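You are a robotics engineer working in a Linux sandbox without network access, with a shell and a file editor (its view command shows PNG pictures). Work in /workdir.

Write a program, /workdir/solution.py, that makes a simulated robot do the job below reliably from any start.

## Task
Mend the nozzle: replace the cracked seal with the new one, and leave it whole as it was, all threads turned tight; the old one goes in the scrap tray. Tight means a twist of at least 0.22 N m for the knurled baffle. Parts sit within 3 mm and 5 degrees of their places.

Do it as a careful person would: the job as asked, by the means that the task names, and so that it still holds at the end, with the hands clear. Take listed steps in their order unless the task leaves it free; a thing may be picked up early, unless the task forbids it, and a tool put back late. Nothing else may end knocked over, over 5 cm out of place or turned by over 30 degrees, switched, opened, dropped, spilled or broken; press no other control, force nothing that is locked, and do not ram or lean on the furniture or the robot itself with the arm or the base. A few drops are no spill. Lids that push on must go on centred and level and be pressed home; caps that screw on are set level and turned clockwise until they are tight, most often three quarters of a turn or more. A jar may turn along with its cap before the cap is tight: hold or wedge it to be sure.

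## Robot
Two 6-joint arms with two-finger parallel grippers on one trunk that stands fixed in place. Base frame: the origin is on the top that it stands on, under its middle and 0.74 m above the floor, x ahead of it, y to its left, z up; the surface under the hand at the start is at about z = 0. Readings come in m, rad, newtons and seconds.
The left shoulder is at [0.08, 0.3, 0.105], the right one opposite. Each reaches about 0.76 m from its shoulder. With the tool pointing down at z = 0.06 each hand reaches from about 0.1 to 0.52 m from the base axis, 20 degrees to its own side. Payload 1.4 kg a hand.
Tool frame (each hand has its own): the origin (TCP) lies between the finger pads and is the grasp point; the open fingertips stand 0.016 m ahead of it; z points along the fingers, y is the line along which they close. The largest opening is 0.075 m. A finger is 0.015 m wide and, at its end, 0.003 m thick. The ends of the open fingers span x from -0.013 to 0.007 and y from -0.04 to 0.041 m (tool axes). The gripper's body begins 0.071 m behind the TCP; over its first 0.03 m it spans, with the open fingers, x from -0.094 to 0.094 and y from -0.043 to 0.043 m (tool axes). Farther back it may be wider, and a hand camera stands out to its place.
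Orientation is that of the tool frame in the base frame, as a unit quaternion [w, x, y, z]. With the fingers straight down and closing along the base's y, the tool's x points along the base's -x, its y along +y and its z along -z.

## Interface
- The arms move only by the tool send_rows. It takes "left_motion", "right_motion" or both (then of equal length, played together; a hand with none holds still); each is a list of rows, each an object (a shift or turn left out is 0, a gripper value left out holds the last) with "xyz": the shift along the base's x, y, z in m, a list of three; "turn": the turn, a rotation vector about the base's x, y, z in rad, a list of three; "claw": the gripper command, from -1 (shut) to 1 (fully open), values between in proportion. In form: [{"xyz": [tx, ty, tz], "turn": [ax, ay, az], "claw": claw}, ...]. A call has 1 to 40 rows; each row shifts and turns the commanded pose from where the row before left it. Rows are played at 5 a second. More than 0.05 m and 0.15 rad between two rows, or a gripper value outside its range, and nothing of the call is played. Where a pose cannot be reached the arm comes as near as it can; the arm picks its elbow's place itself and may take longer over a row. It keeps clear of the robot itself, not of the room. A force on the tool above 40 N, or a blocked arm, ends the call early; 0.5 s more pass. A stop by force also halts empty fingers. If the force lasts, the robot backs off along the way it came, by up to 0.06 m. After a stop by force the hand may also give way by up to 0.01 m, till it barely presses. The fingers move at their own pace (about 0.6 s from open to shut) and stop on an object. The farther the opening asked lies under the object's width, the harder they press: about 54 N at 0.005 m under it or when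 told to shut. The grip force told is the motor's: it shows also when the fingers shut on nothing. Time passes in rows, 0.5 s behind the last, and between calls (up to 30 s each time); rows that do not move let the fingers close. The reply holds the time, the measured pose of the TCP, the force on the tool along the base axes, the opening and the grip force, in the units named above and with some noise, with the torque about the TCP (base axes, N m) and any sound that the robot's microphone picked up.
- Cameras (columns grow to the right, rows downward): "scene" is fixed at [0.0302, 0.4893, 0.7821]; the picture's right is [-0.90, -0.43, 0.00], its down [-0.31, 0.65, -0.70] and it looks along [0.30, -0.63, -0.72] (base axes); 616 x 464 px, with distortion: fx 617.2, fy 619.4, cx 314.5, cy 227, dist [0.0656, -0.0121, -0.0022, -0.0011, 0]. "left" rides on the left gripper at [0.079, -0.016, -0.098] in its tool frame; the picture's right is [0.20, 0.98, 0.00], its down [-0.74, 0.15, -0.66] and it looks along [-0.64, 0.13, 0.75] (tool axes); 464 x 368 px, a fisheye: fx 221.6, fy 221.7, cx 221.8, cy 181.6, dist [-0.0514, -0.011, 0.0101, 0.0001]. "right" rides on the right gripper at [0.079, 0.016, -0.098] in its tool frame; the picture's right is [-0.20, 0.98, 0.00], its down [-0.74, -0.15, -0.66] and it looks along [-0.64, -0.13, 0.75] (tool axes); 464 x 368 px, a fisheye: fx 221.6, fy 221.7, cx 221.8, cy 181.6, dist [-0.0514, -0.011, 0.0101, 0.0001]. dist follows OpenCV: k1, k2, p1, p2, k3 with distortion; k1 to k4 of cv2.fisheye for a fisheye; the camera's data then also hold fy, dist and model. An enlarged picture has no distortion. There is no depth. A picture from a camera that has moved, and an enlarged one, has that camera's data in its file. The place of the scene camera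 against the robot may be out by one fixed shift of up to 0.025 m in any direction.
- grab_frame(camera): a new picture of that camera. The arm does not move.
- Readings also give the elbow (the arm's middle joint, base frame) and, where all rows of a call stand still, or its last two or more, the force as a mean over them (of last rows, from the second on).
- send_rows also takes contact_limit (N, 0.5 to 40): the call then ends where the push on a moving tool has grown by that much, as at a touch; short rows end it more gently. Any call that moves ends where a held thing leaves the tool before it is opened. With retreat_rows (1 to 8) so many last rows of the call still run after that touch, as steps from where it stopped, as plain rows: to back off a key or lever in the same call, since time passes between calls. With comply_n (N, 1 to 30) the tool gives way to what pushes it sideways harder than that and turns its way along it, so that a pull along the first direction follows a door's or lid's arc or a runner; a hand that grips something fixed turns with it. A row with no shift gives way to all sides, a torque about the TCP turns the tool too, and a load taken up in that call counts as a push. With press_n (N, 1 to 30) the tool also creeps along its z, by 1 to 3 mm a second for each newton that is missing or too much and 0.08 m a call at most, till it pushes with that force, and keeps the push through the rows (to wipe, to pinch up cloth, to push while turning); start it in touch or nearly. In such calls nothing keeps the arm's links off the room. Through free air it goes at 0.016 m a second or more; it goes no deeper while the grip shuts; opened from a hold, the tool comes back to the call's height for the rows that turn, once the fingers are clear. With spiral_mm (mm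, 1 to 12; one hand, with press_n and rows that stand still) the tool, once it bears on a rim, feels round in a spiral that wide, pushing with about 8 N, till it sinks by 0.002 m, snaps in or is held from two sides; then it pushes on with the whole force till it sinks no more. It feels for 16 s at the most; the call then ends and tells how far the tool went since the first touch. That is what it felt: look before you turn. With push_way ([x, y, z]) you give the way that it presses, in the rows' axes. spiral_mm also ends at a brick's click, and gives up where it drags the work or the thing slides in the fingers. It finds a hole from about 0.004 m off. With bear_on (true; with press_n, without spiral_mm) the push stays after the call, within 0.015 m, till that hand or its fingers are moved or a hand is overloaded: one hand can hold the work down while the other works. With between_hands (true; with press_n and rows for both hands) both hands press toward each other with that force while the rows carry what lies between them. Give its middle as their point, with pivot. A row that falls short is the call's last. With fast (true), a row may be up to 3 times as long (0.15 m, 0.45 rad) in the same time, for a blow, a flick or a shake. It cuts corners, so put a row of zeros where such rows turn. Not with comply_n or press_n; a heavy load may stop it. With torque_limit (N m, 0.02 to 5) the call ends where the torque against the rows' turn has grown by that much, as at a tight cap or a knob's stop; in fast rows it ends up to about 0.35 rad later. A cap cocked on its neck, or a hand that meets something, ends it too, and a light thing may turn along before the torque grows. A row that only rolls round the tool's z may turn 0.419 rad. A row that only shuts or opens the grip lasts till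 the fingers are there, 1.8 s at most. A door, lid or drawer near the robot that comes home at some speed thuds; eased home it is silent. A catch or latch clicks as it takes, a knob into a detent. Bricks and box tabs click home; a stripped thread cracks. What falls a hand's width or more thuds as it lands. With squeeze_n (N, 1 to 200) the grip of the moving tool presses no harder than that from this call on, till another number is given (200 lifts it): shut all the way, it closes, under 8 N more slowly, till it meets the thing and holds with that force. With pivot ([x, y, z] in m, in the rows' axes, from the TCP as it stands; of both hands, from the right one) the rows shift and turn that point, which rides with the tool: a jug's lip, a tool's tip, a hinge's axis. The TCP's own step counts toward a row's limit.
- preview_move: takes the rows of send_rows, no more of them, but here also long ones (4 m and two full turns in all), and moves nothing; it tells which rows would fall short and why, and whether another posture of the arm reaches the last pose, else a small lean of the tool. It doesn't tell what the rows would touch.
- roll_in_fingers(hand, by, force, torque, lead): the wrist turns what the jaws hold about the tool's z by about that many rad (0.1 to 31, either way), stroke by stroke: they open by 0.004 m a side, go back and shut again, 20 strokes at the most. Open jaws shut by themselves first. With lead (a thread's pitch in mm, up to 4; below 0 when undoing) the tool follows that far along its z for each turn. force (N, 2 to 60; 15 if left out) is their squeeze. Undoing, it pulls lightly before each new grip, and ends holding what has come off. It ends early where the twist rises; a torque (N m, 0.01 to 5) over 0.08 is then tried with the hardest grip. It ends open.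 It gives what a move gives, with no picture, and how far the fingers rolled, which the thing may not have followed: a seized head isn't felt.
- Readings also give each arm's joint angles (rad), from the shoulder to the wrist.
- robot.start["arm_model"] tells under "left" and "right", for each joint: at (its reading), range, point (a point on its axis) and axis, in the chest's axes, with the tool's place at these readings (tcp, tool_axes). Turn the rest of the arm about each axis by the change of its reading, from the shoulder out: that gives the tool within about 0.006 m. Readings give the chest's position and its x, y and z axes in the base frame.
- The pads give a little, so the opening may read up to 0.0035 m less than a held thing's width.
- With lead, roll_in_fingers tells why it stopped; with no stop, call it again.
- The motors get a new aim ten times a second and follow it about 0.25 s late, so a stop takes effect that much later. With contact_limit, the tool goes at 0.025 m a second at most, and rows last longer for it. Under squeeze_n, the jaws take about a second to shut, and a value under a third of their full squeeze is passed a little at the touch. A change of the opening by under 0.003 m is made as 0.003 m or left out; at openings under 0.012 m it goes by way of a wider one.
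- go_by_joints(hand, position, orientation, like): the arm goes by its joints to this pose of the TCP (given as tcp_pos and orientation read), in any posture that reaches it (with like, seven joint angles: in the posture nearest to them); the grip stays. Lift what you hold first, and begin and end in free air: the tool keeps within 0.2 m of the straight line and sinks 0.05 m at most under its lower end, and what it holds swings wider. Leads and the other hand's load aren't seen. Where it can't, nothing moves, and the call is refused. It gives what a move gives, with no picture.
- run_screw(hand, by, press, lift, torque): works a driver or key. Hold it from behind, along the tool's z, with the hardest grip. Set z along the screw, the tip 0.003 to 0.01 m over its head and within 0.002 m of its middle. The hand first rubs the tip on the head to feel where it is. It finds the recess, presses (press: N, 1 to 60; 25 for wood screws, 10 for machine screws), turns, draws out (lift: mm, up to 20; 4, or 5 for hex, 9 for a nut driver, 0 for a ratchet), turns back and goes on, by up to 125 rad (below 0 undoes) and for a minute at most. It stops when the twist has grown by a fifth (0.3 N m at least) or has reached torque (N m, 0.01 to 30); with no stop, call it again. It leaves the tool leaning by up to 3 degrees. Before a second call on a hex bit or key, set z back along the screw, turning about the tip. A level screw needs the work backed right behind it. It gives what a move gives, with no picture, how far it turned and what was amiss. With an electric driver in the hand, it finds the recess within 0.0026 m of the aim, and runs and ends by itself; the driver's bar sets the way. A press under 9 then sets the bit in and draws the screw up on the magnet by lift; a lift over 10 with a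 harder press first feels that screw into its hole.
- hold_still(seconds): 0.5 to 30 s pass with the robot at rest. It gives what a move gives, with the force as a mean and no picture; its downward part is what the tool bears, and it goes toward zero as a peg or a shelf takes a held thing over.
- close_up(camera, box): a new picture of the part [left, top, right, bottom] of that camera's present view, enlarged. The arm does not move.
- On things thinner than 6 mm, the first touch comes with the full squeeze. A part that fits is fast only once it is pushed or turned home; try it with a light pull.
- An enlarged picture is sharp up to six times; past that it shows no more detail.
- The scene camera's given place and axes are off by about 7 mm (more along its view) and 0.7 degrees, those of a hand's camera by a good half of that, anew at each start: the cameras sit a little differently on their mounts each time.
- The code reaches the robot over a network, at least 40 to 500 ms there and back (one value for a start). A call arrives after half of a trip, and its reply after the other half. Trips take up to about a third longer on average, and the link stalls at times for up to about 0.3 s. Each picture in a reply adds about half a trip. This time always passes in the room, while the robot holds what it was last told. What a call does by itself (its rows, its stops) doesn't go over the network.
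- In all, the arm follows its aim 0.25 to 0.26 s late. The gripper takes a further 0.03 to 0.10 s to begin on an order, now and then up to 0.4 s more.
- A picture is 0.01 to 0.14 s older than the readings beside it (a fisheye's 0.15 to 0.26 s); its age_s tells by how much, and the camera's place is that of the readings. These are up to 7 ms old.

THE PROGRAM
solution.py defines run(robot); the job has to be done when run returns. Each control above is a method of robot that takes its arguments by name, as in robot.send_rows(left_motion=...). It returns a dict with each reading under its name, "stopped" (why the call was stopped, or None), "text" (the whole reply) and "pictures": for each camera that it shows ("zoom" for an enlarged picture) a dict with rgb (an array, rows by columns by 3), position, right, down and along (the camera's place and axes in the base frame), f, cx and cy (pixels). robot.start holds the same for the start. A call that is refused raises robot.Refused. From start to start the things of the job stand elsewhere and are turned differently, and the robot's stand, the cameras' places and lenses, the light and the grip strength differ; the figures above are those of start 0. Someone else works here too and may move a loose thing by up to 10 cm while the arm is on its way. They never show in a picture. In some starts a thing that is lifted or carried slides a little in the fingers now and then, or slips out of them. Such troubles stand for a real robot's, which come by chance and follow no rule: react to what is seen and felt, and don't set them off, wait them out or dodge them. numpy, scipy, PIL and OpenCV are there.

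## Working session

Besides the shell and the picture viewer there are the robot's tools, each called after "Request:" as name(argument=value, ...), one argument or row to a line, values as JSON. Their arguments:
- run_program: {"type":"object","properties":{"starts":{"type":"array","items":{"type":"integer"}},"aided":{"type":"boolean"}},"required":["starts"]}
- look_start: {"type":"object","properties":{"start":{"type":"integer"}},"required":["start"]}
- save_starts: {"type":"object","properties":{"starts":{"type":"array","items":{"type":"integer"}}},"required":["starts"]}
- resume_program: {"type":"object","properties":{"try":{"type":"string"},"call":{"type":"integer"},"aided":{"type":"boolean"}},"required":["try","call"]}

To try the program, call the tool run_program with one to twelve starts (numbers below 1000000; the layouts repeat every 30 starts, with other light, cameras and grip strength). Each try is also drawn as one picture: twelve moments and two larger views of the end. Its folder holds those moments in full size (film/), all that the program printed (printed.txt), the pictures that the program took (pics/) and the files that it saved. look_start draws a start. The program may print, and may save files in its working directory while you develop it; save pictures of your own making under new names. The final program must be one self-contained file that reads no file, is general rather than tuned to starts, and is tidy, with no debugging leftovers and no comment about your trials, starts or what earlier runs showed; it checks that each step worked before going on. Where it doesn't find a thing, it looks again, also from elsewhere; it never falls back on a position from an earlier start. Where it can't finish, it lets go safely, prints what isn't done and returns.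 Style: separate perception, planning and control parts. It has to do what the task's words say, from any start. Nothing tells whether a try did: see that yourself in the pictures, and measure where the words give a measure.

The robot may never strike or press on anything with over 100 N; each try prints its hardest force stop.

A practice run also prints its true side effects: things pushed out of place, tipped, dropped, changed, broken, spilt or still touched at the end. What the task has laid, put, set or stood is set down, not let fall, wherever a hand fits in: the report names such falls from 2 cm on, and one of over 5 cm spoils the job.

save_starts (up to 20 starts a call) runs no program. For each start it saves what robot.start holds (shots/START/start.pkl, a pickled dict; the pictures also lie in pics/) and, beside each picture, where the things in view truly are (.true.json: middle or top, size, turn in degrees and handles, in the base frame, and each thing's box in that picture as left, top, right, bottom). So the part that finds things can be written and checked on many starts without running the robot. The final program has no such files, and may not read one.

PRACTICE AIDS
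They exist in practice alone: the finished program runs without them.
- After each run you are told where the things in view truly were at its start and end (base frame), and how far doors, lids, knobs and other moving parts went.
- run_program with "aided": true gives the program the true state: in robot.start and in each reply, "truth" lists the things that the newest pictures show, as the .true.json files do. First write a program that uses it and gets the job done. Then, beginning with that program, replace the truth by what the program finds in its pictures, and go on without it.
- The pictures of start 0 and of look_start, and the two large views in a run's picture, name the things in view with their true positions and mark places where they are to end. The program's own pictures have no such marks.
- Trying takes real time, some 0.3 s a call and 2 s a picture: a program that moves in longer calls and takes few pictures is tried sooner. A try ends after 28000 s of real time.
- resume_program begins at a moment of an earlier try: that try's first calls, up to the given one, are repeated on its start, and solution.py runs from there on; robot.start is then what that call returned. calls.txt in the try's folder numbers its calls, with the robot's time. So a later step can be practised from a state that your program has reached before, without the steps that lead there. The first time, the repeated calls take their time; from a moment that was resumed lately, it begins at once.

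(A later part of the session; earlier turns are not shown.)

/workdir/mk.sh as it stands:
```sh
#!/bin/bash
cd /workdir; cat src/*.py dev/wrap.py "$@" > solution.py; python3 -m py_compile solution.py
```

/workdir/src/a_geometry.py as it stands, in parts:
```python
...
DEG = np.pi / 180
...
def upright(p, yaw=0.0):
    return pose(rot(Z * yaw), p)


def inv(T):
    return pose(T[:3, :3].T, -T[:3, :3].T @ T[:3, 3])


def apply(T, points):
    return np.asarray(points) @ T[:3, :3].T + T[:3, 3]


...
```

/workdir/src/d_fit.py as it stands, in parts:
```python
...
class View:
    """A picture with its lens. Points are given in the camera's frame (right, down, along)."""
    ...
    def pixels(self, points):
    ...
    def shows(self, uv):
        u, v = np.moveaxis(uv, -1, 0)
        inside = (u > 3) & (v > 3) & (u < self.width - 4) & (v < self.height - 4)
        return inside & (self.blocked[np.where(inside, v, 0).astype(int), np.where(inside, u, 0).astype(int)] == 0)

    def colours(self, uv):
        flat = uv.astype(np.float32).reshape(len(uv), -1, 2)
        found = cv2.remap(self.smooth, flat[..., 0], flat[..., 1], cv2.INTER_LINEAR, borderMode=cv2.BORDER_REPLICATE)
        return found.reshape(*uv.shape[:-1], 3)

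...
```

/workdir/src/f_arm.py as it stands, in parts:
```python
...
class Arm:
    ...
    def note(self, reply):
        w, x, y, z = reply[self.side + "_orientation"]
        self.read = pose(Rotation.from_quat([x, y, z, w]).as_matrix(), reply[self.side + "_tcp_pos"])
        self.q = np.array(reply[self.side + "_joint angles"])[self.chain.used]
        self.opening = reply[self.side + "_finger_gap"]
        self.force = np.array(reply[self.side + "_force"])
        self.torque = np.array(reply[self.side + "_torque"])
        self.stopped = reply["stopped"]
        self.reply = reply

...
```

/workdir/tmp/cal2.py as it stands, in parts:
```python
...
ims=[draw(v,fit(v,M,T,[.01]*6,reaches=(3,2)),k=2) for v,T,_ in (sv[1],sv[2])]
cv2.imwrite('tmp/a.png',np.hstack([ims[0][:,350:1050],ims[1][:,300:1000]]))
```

View /workdir/tmp/a1.png

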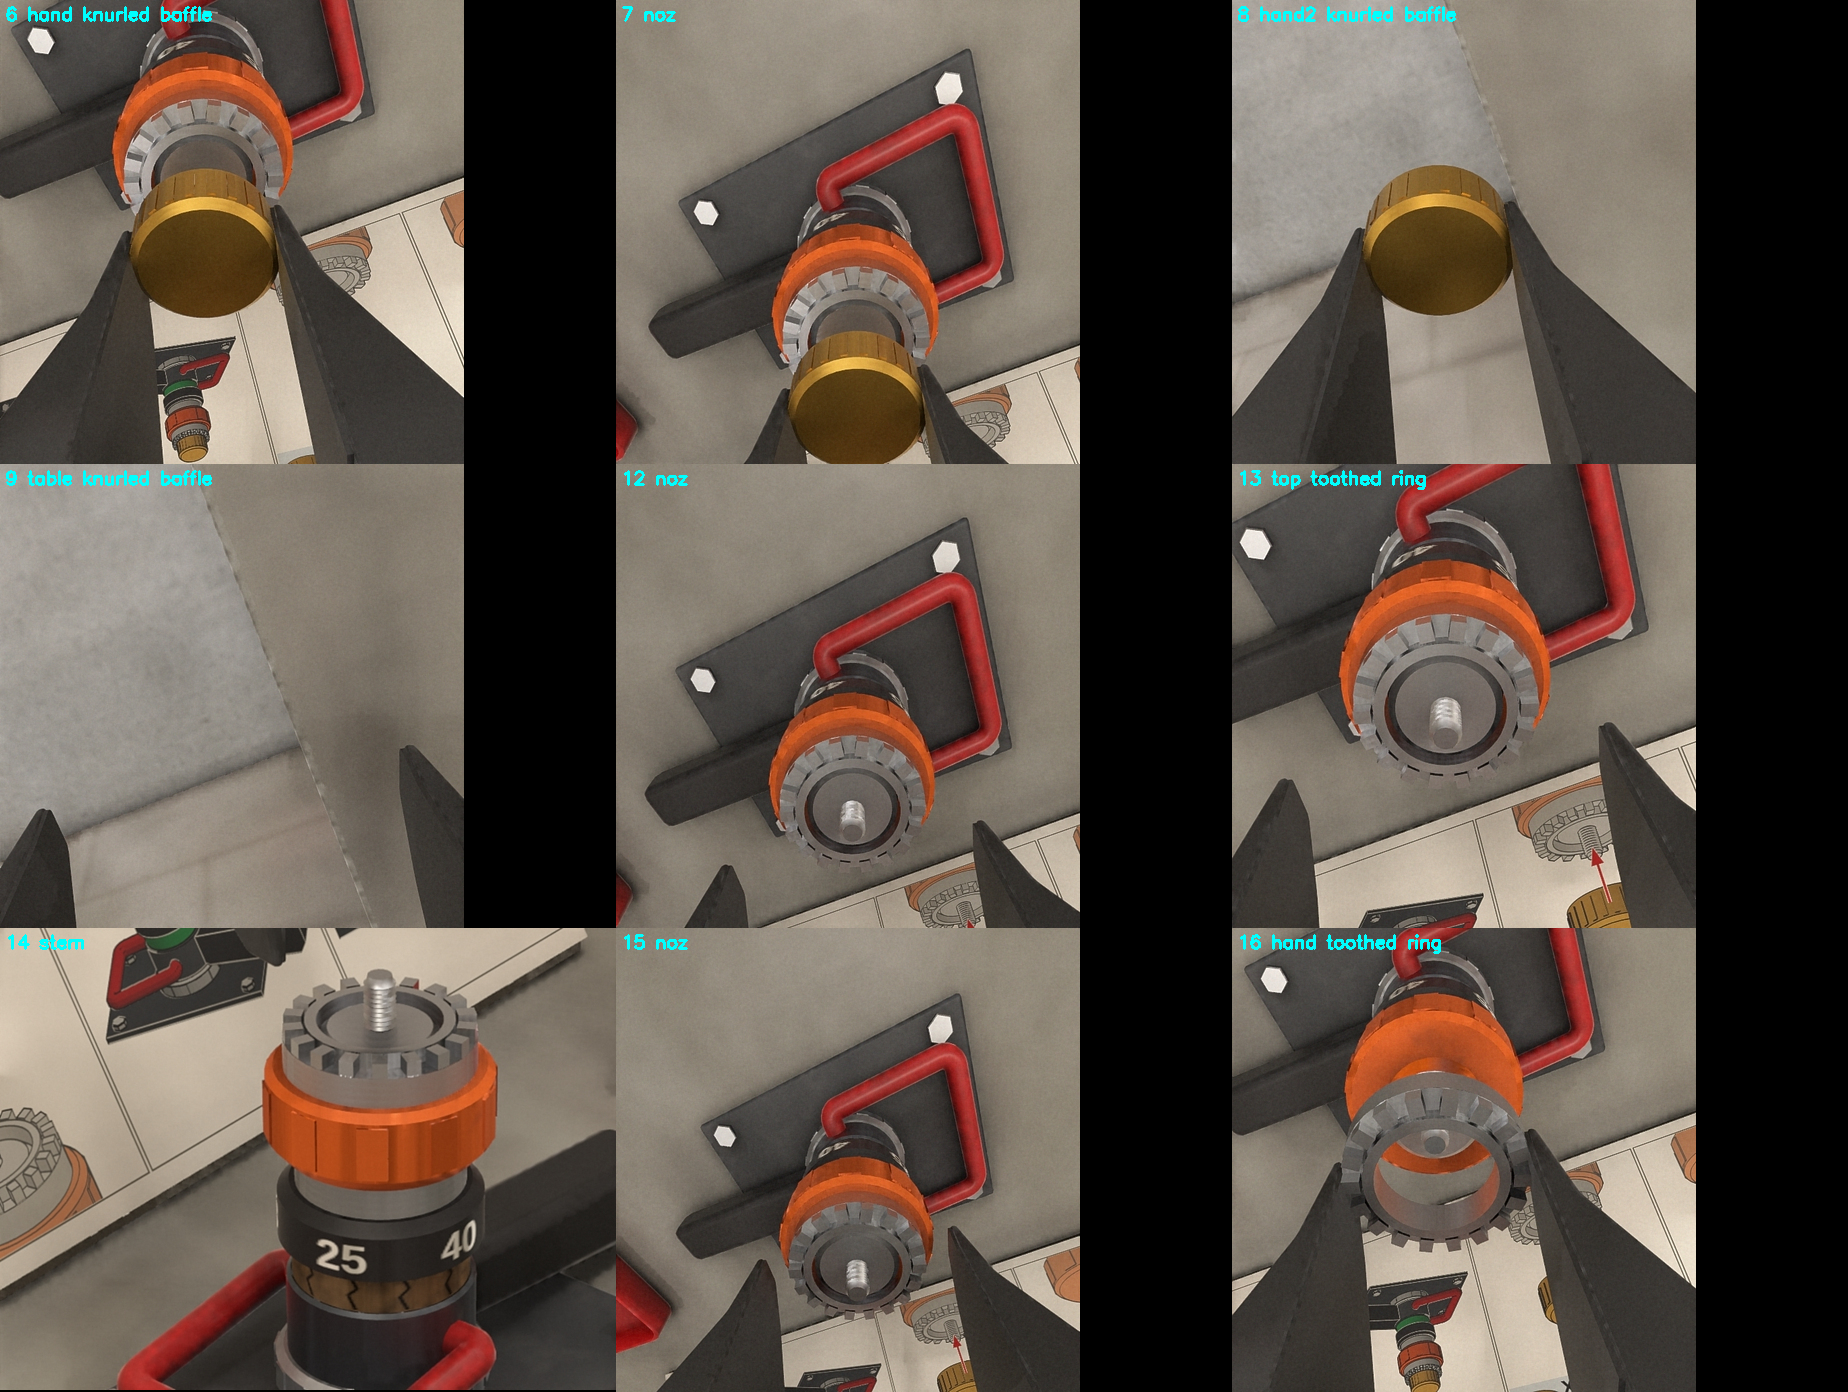

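View /workdir/tmp/a2.png

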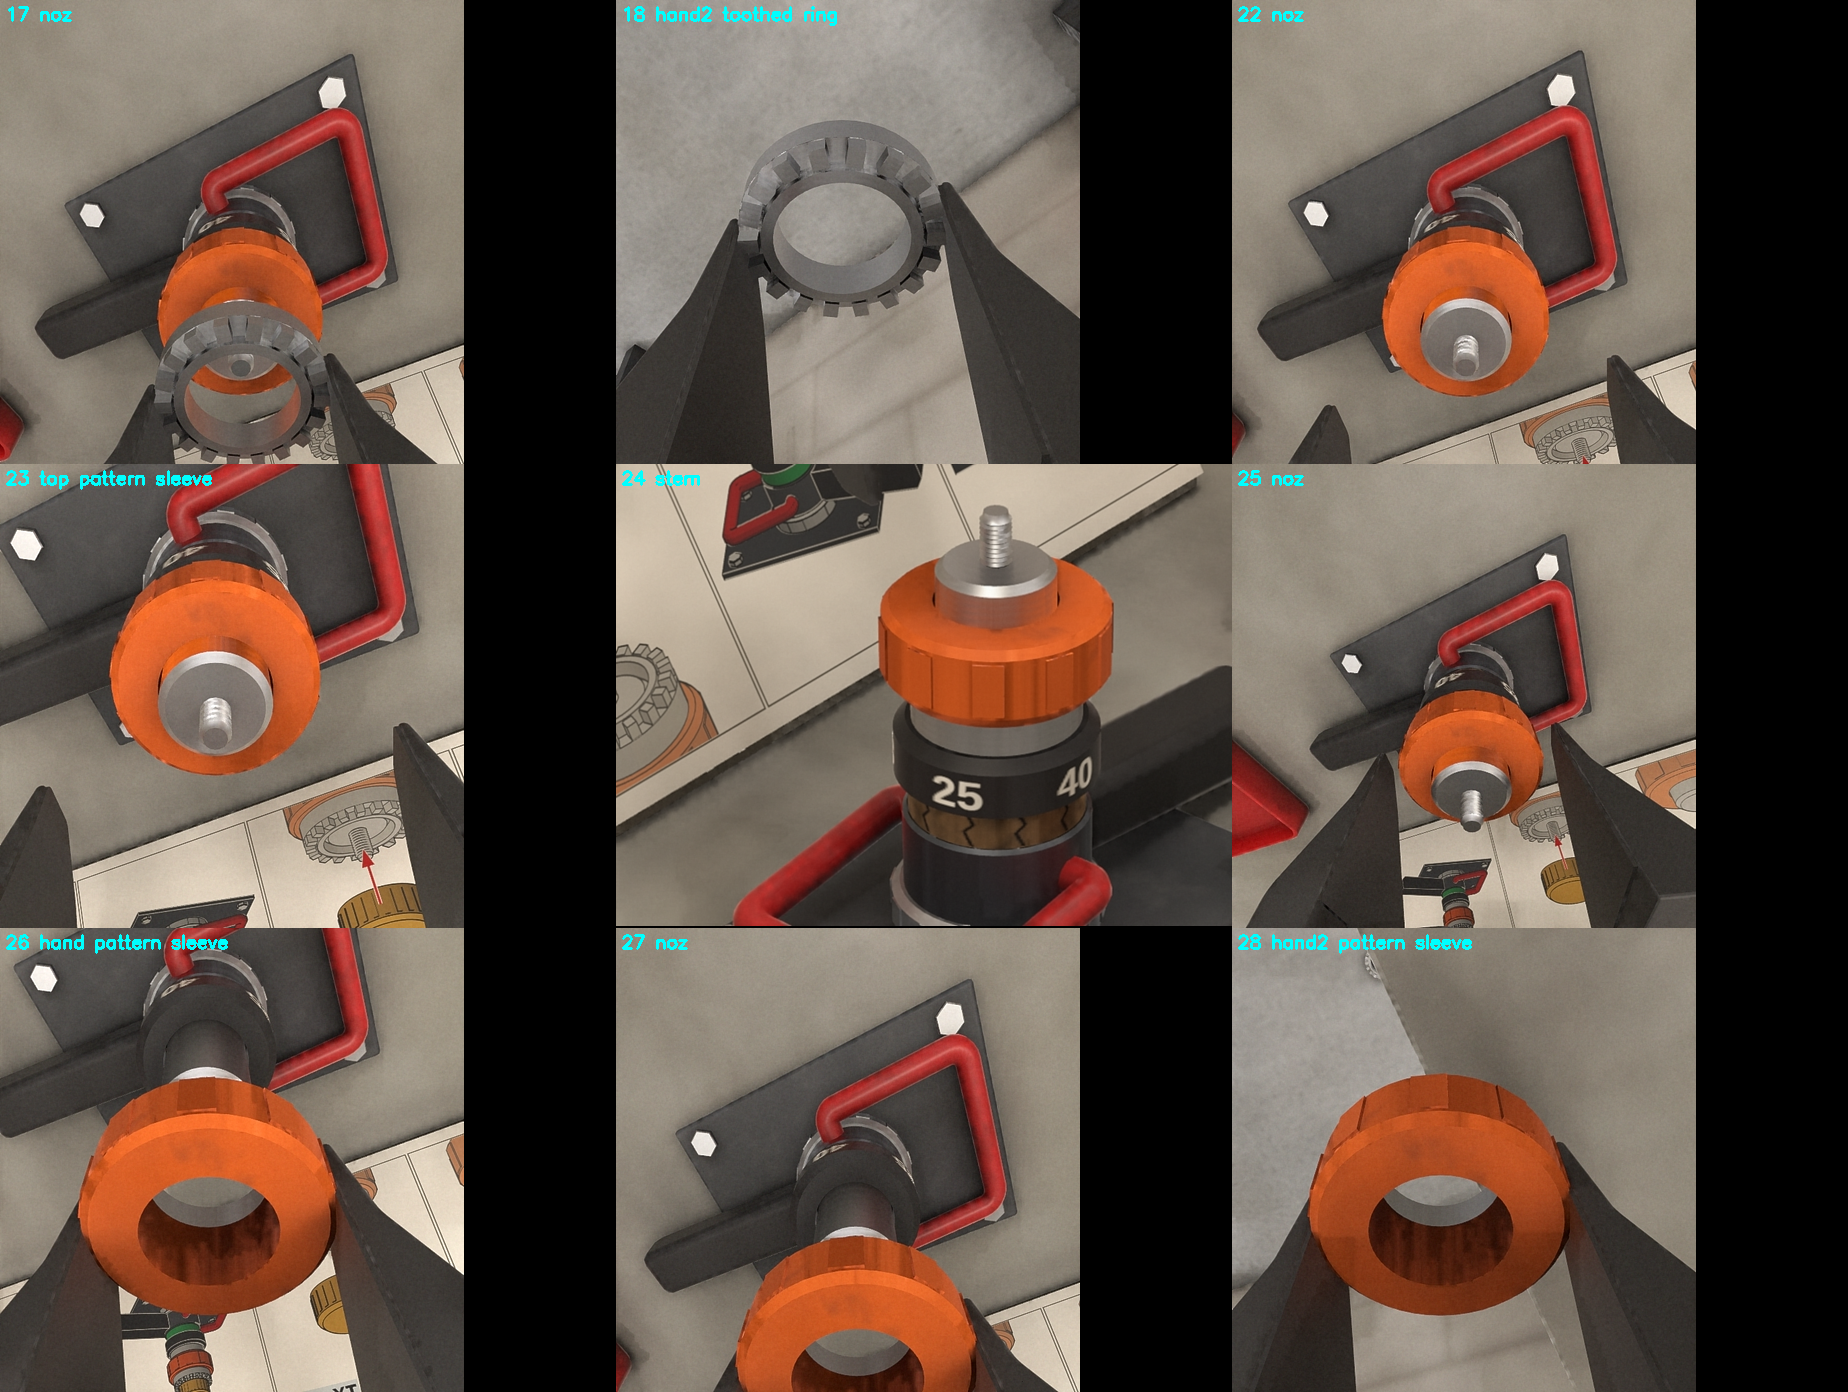

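View /workdir/tmp/a3.png

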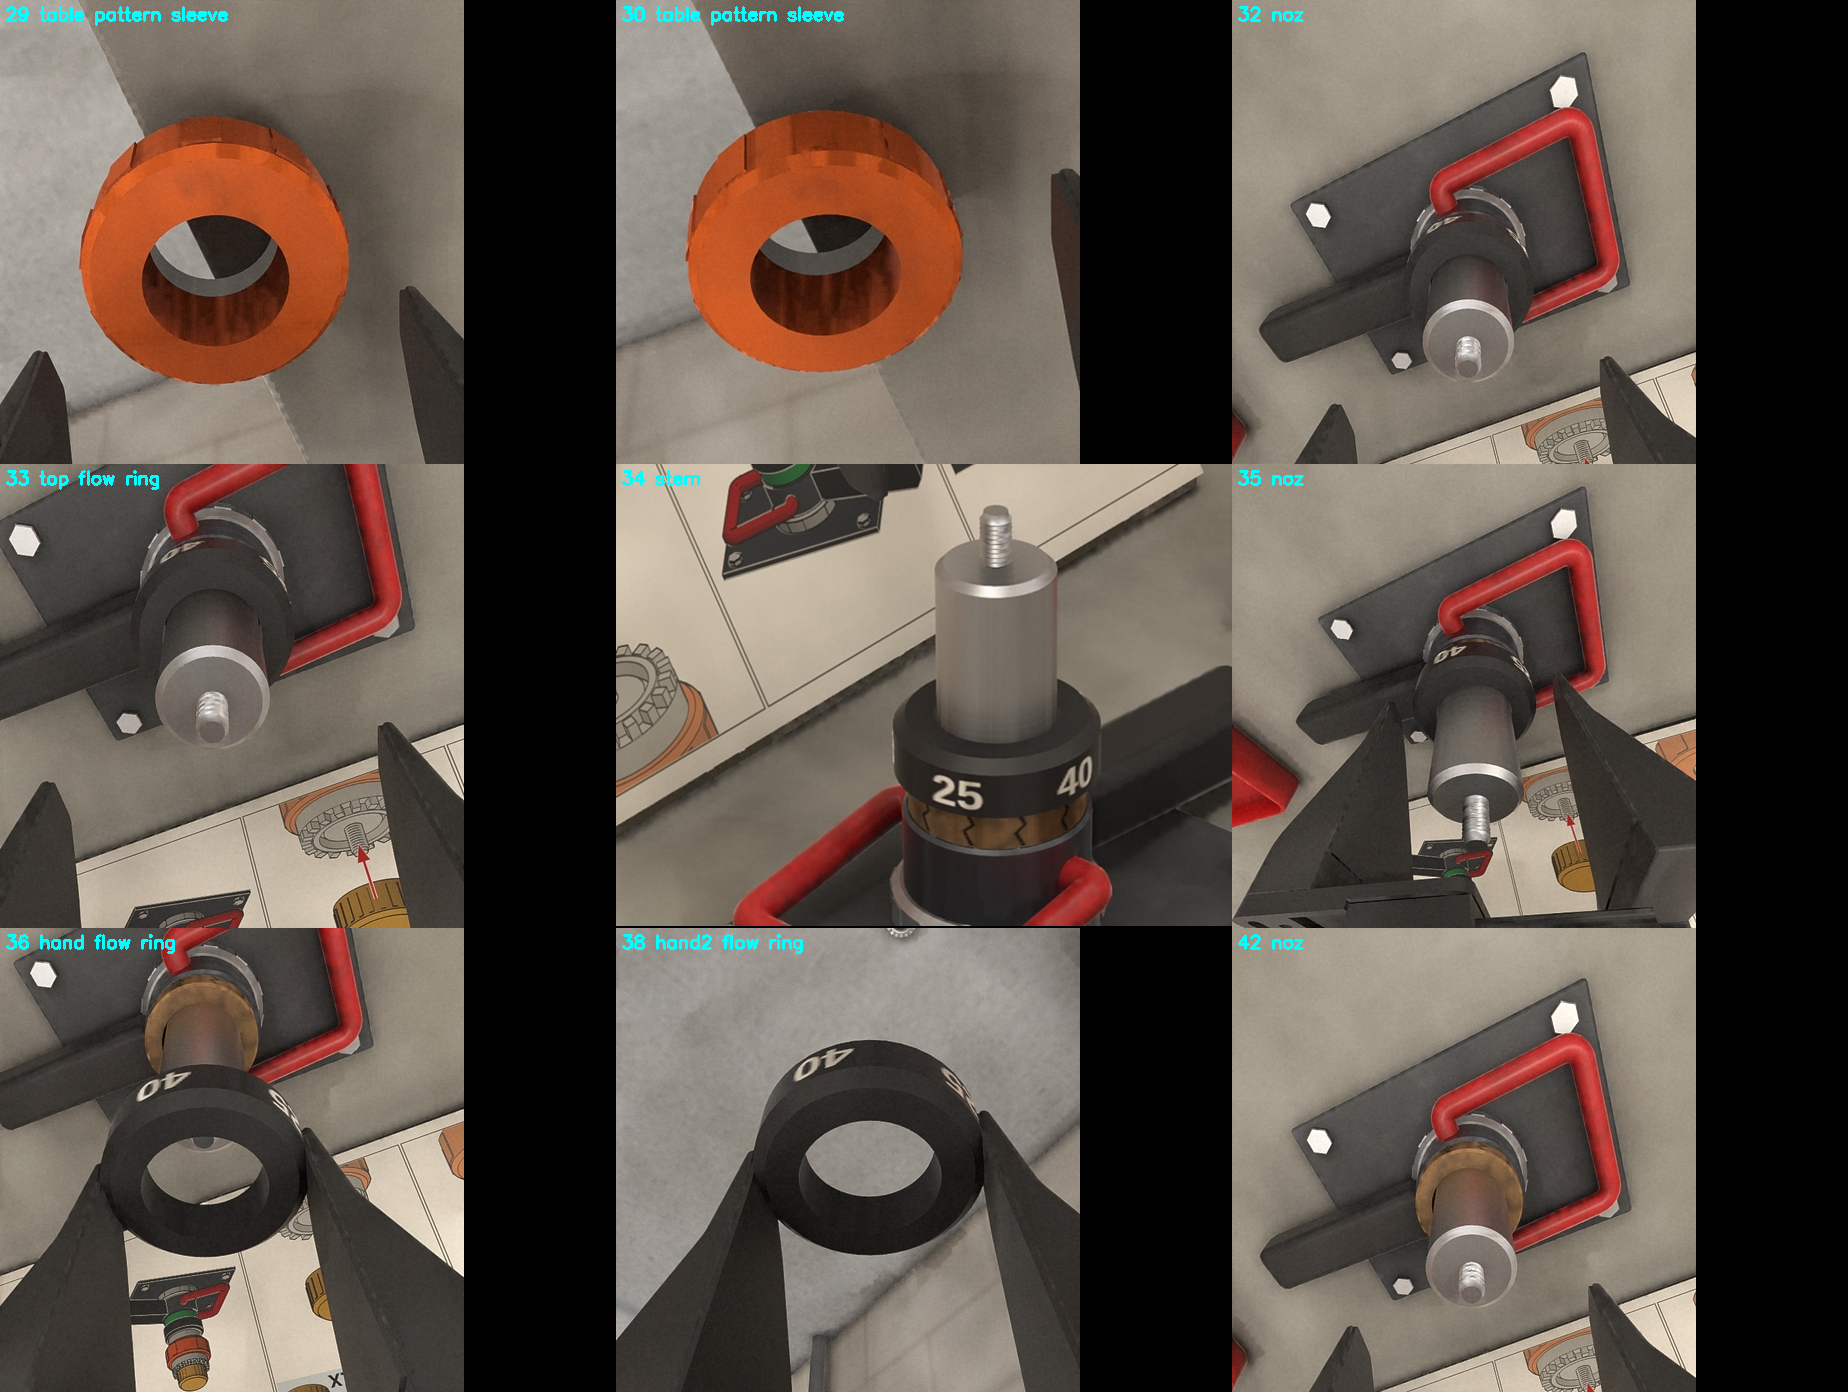

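View /workdir/tmp/a4.png

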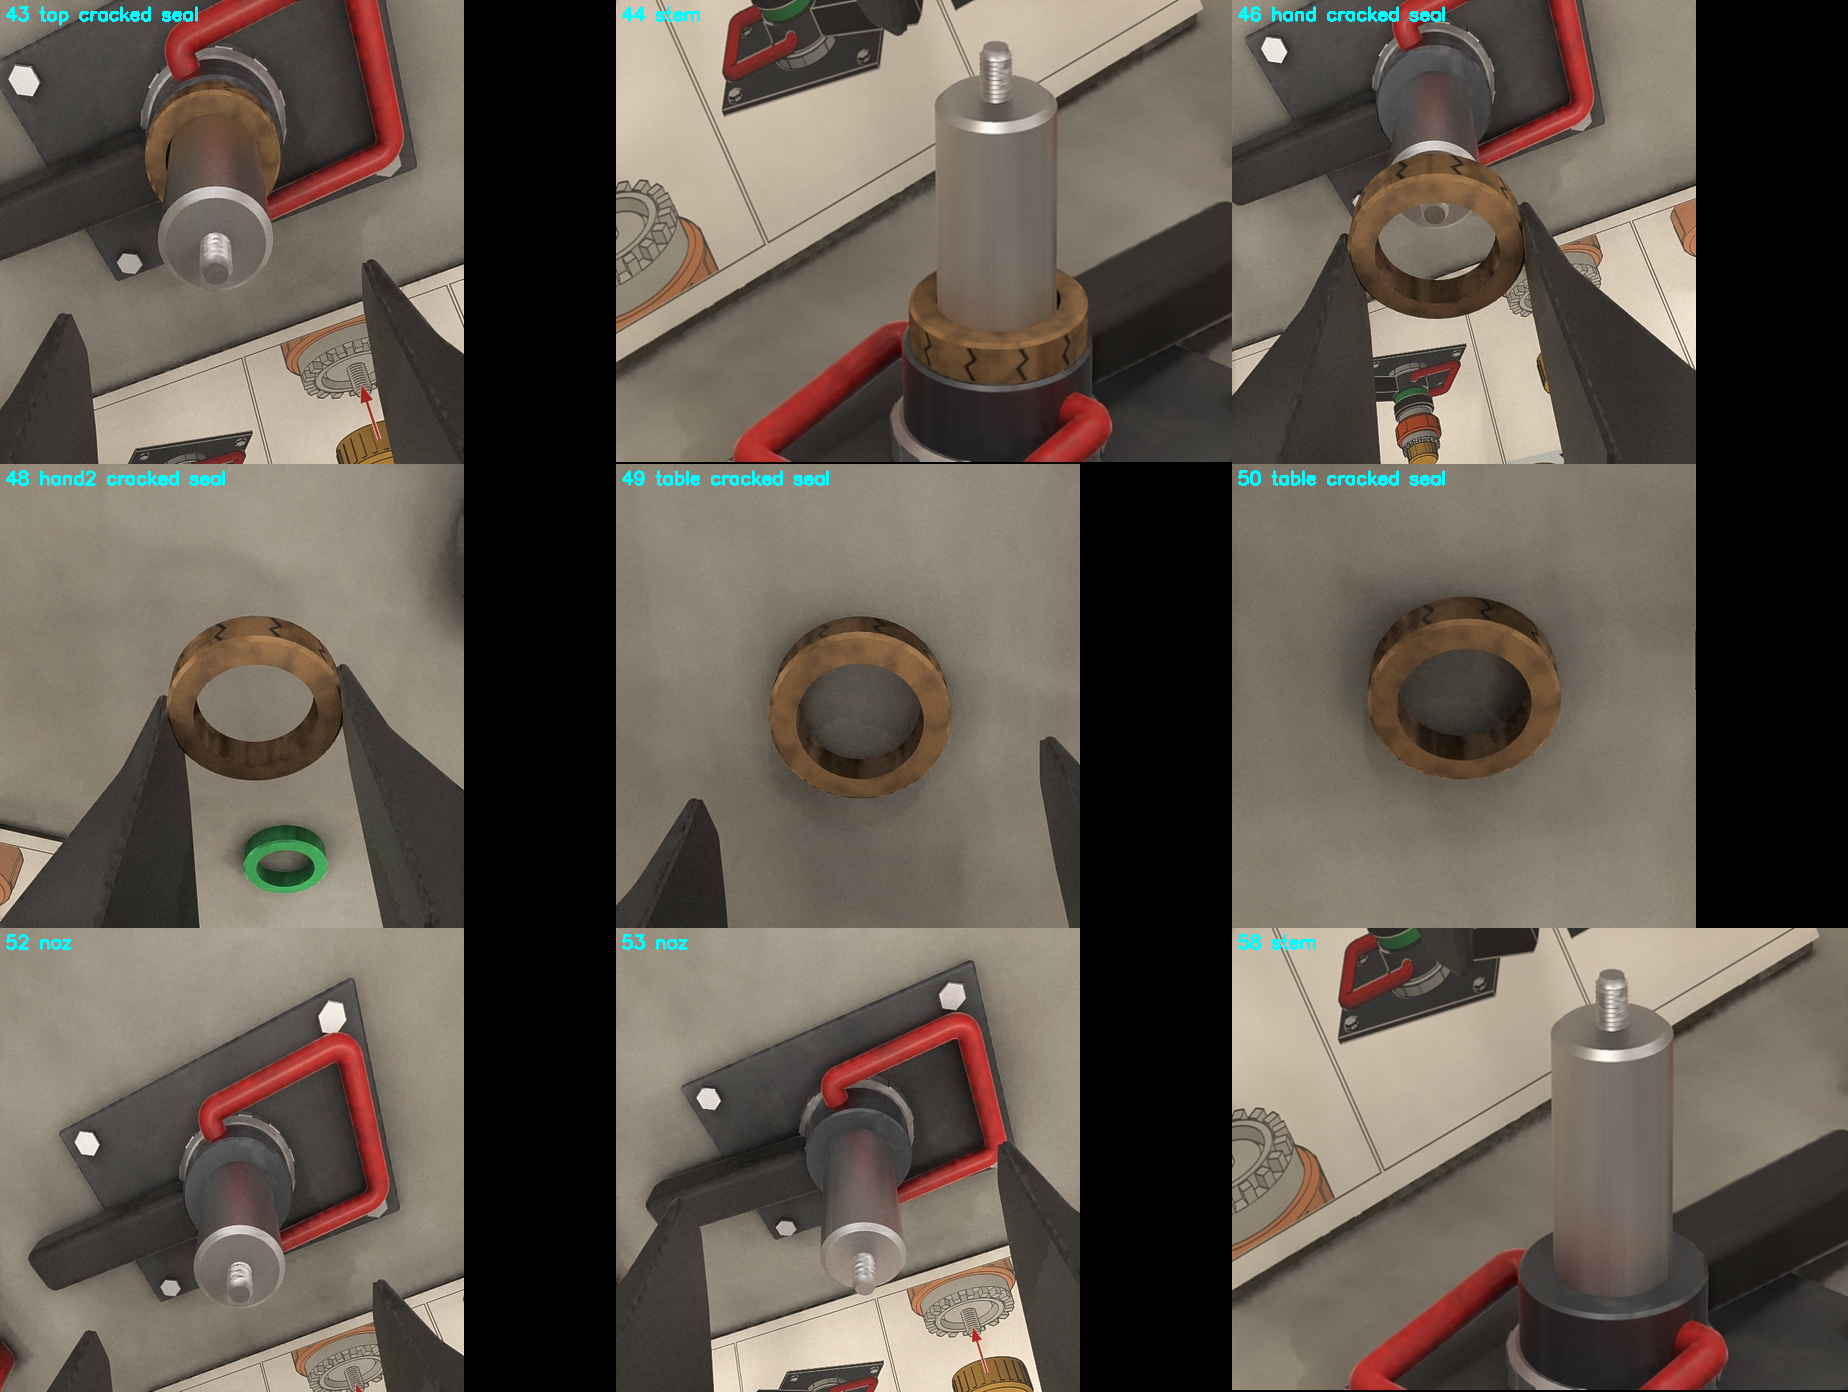

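```bash
cd /workdir && cat > tmp/top.py <<'E'
import sys,glob,json,pickle,numpy as np,cv2
src=''.join(open(f).read() for f in sorted(glob.glob('src/*.py'))); exec(src)
ims=[]
S=0.003
xs=np.arange(0.65,-0.15,-S); ys=np.arange(0.45,-0.65,-S)
G=np.stack([*np.meshgrid(xs,ys,indexing='ij'),np.zeros((len(xs),len(ys)))],-1)
px=lambda p:(int((0.45-p[1])/S),int((0.65-p[0])/S))
for n in [int(a) for a in sys.argv[1:]]:
    st=pickle.load(open(f'shots/{n}/start.pkl','rb')); v=View(st['pictures']['scene'])
    uv=v.pixels(apply(inv(v.pose),G)); im=(v.colours(uv)*v.shows(uv)[...,None]).astype(np.uint8)[:,:,::-1].copy()
    im=np.clip(im*(130/v.level),0,255).astype(np.uint8)
    T={}
    for f in glob.glob(f'shots/{n}/pics/*.true.json'):
        d=json.load(open(f)); d=d if isinstance(d,list) else d.get('things',d)
        for t in d:
            if 'centre' in t: T[t['name']]=t
    for k,t in T.items():
        c=np.array(t['centre']); s=np.array(t['size'])/2
        P=apply(upright(c,t['yaw']*DEG),[(a*s[0],b*s[1],0) for a,b in((1,1),(1,-1),(-1,-1),(-1,1))])
        cv2.polylines(im,[np.array([px(p) for p in P])],True,(255,0,255),1)
    for r in(.17,.44): cv2.circle(im,px((.06,-.3)),int(r/S),(0,255,255),1)
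    for s in('left','right'): cv2.drawMarker(im,px(st[s+'_tcp_pos']),(255,255,0),0,8)
    cv2.drawMarker(im,px((0,0)),(0,0,255),0,8)
    cv2.putText(im,str(n),(5,20),0,.6,(255,255,0),2); ims.append(im)
while len(ims)%5: ims.append(ims[0]*0)
cv2.imwrite('tmp/a.png',np.vstack([np.hstack(ims[k:k+5]) for k in range(0,len(ims),5)]))
E
python3 tmp/top.py 0 1 2 3 5 6 7 8 9 10 11 12 13 14 15 16 17 18 19 20 21 22 23 24 25 26 27 28 29
```

```text
(no output)
```

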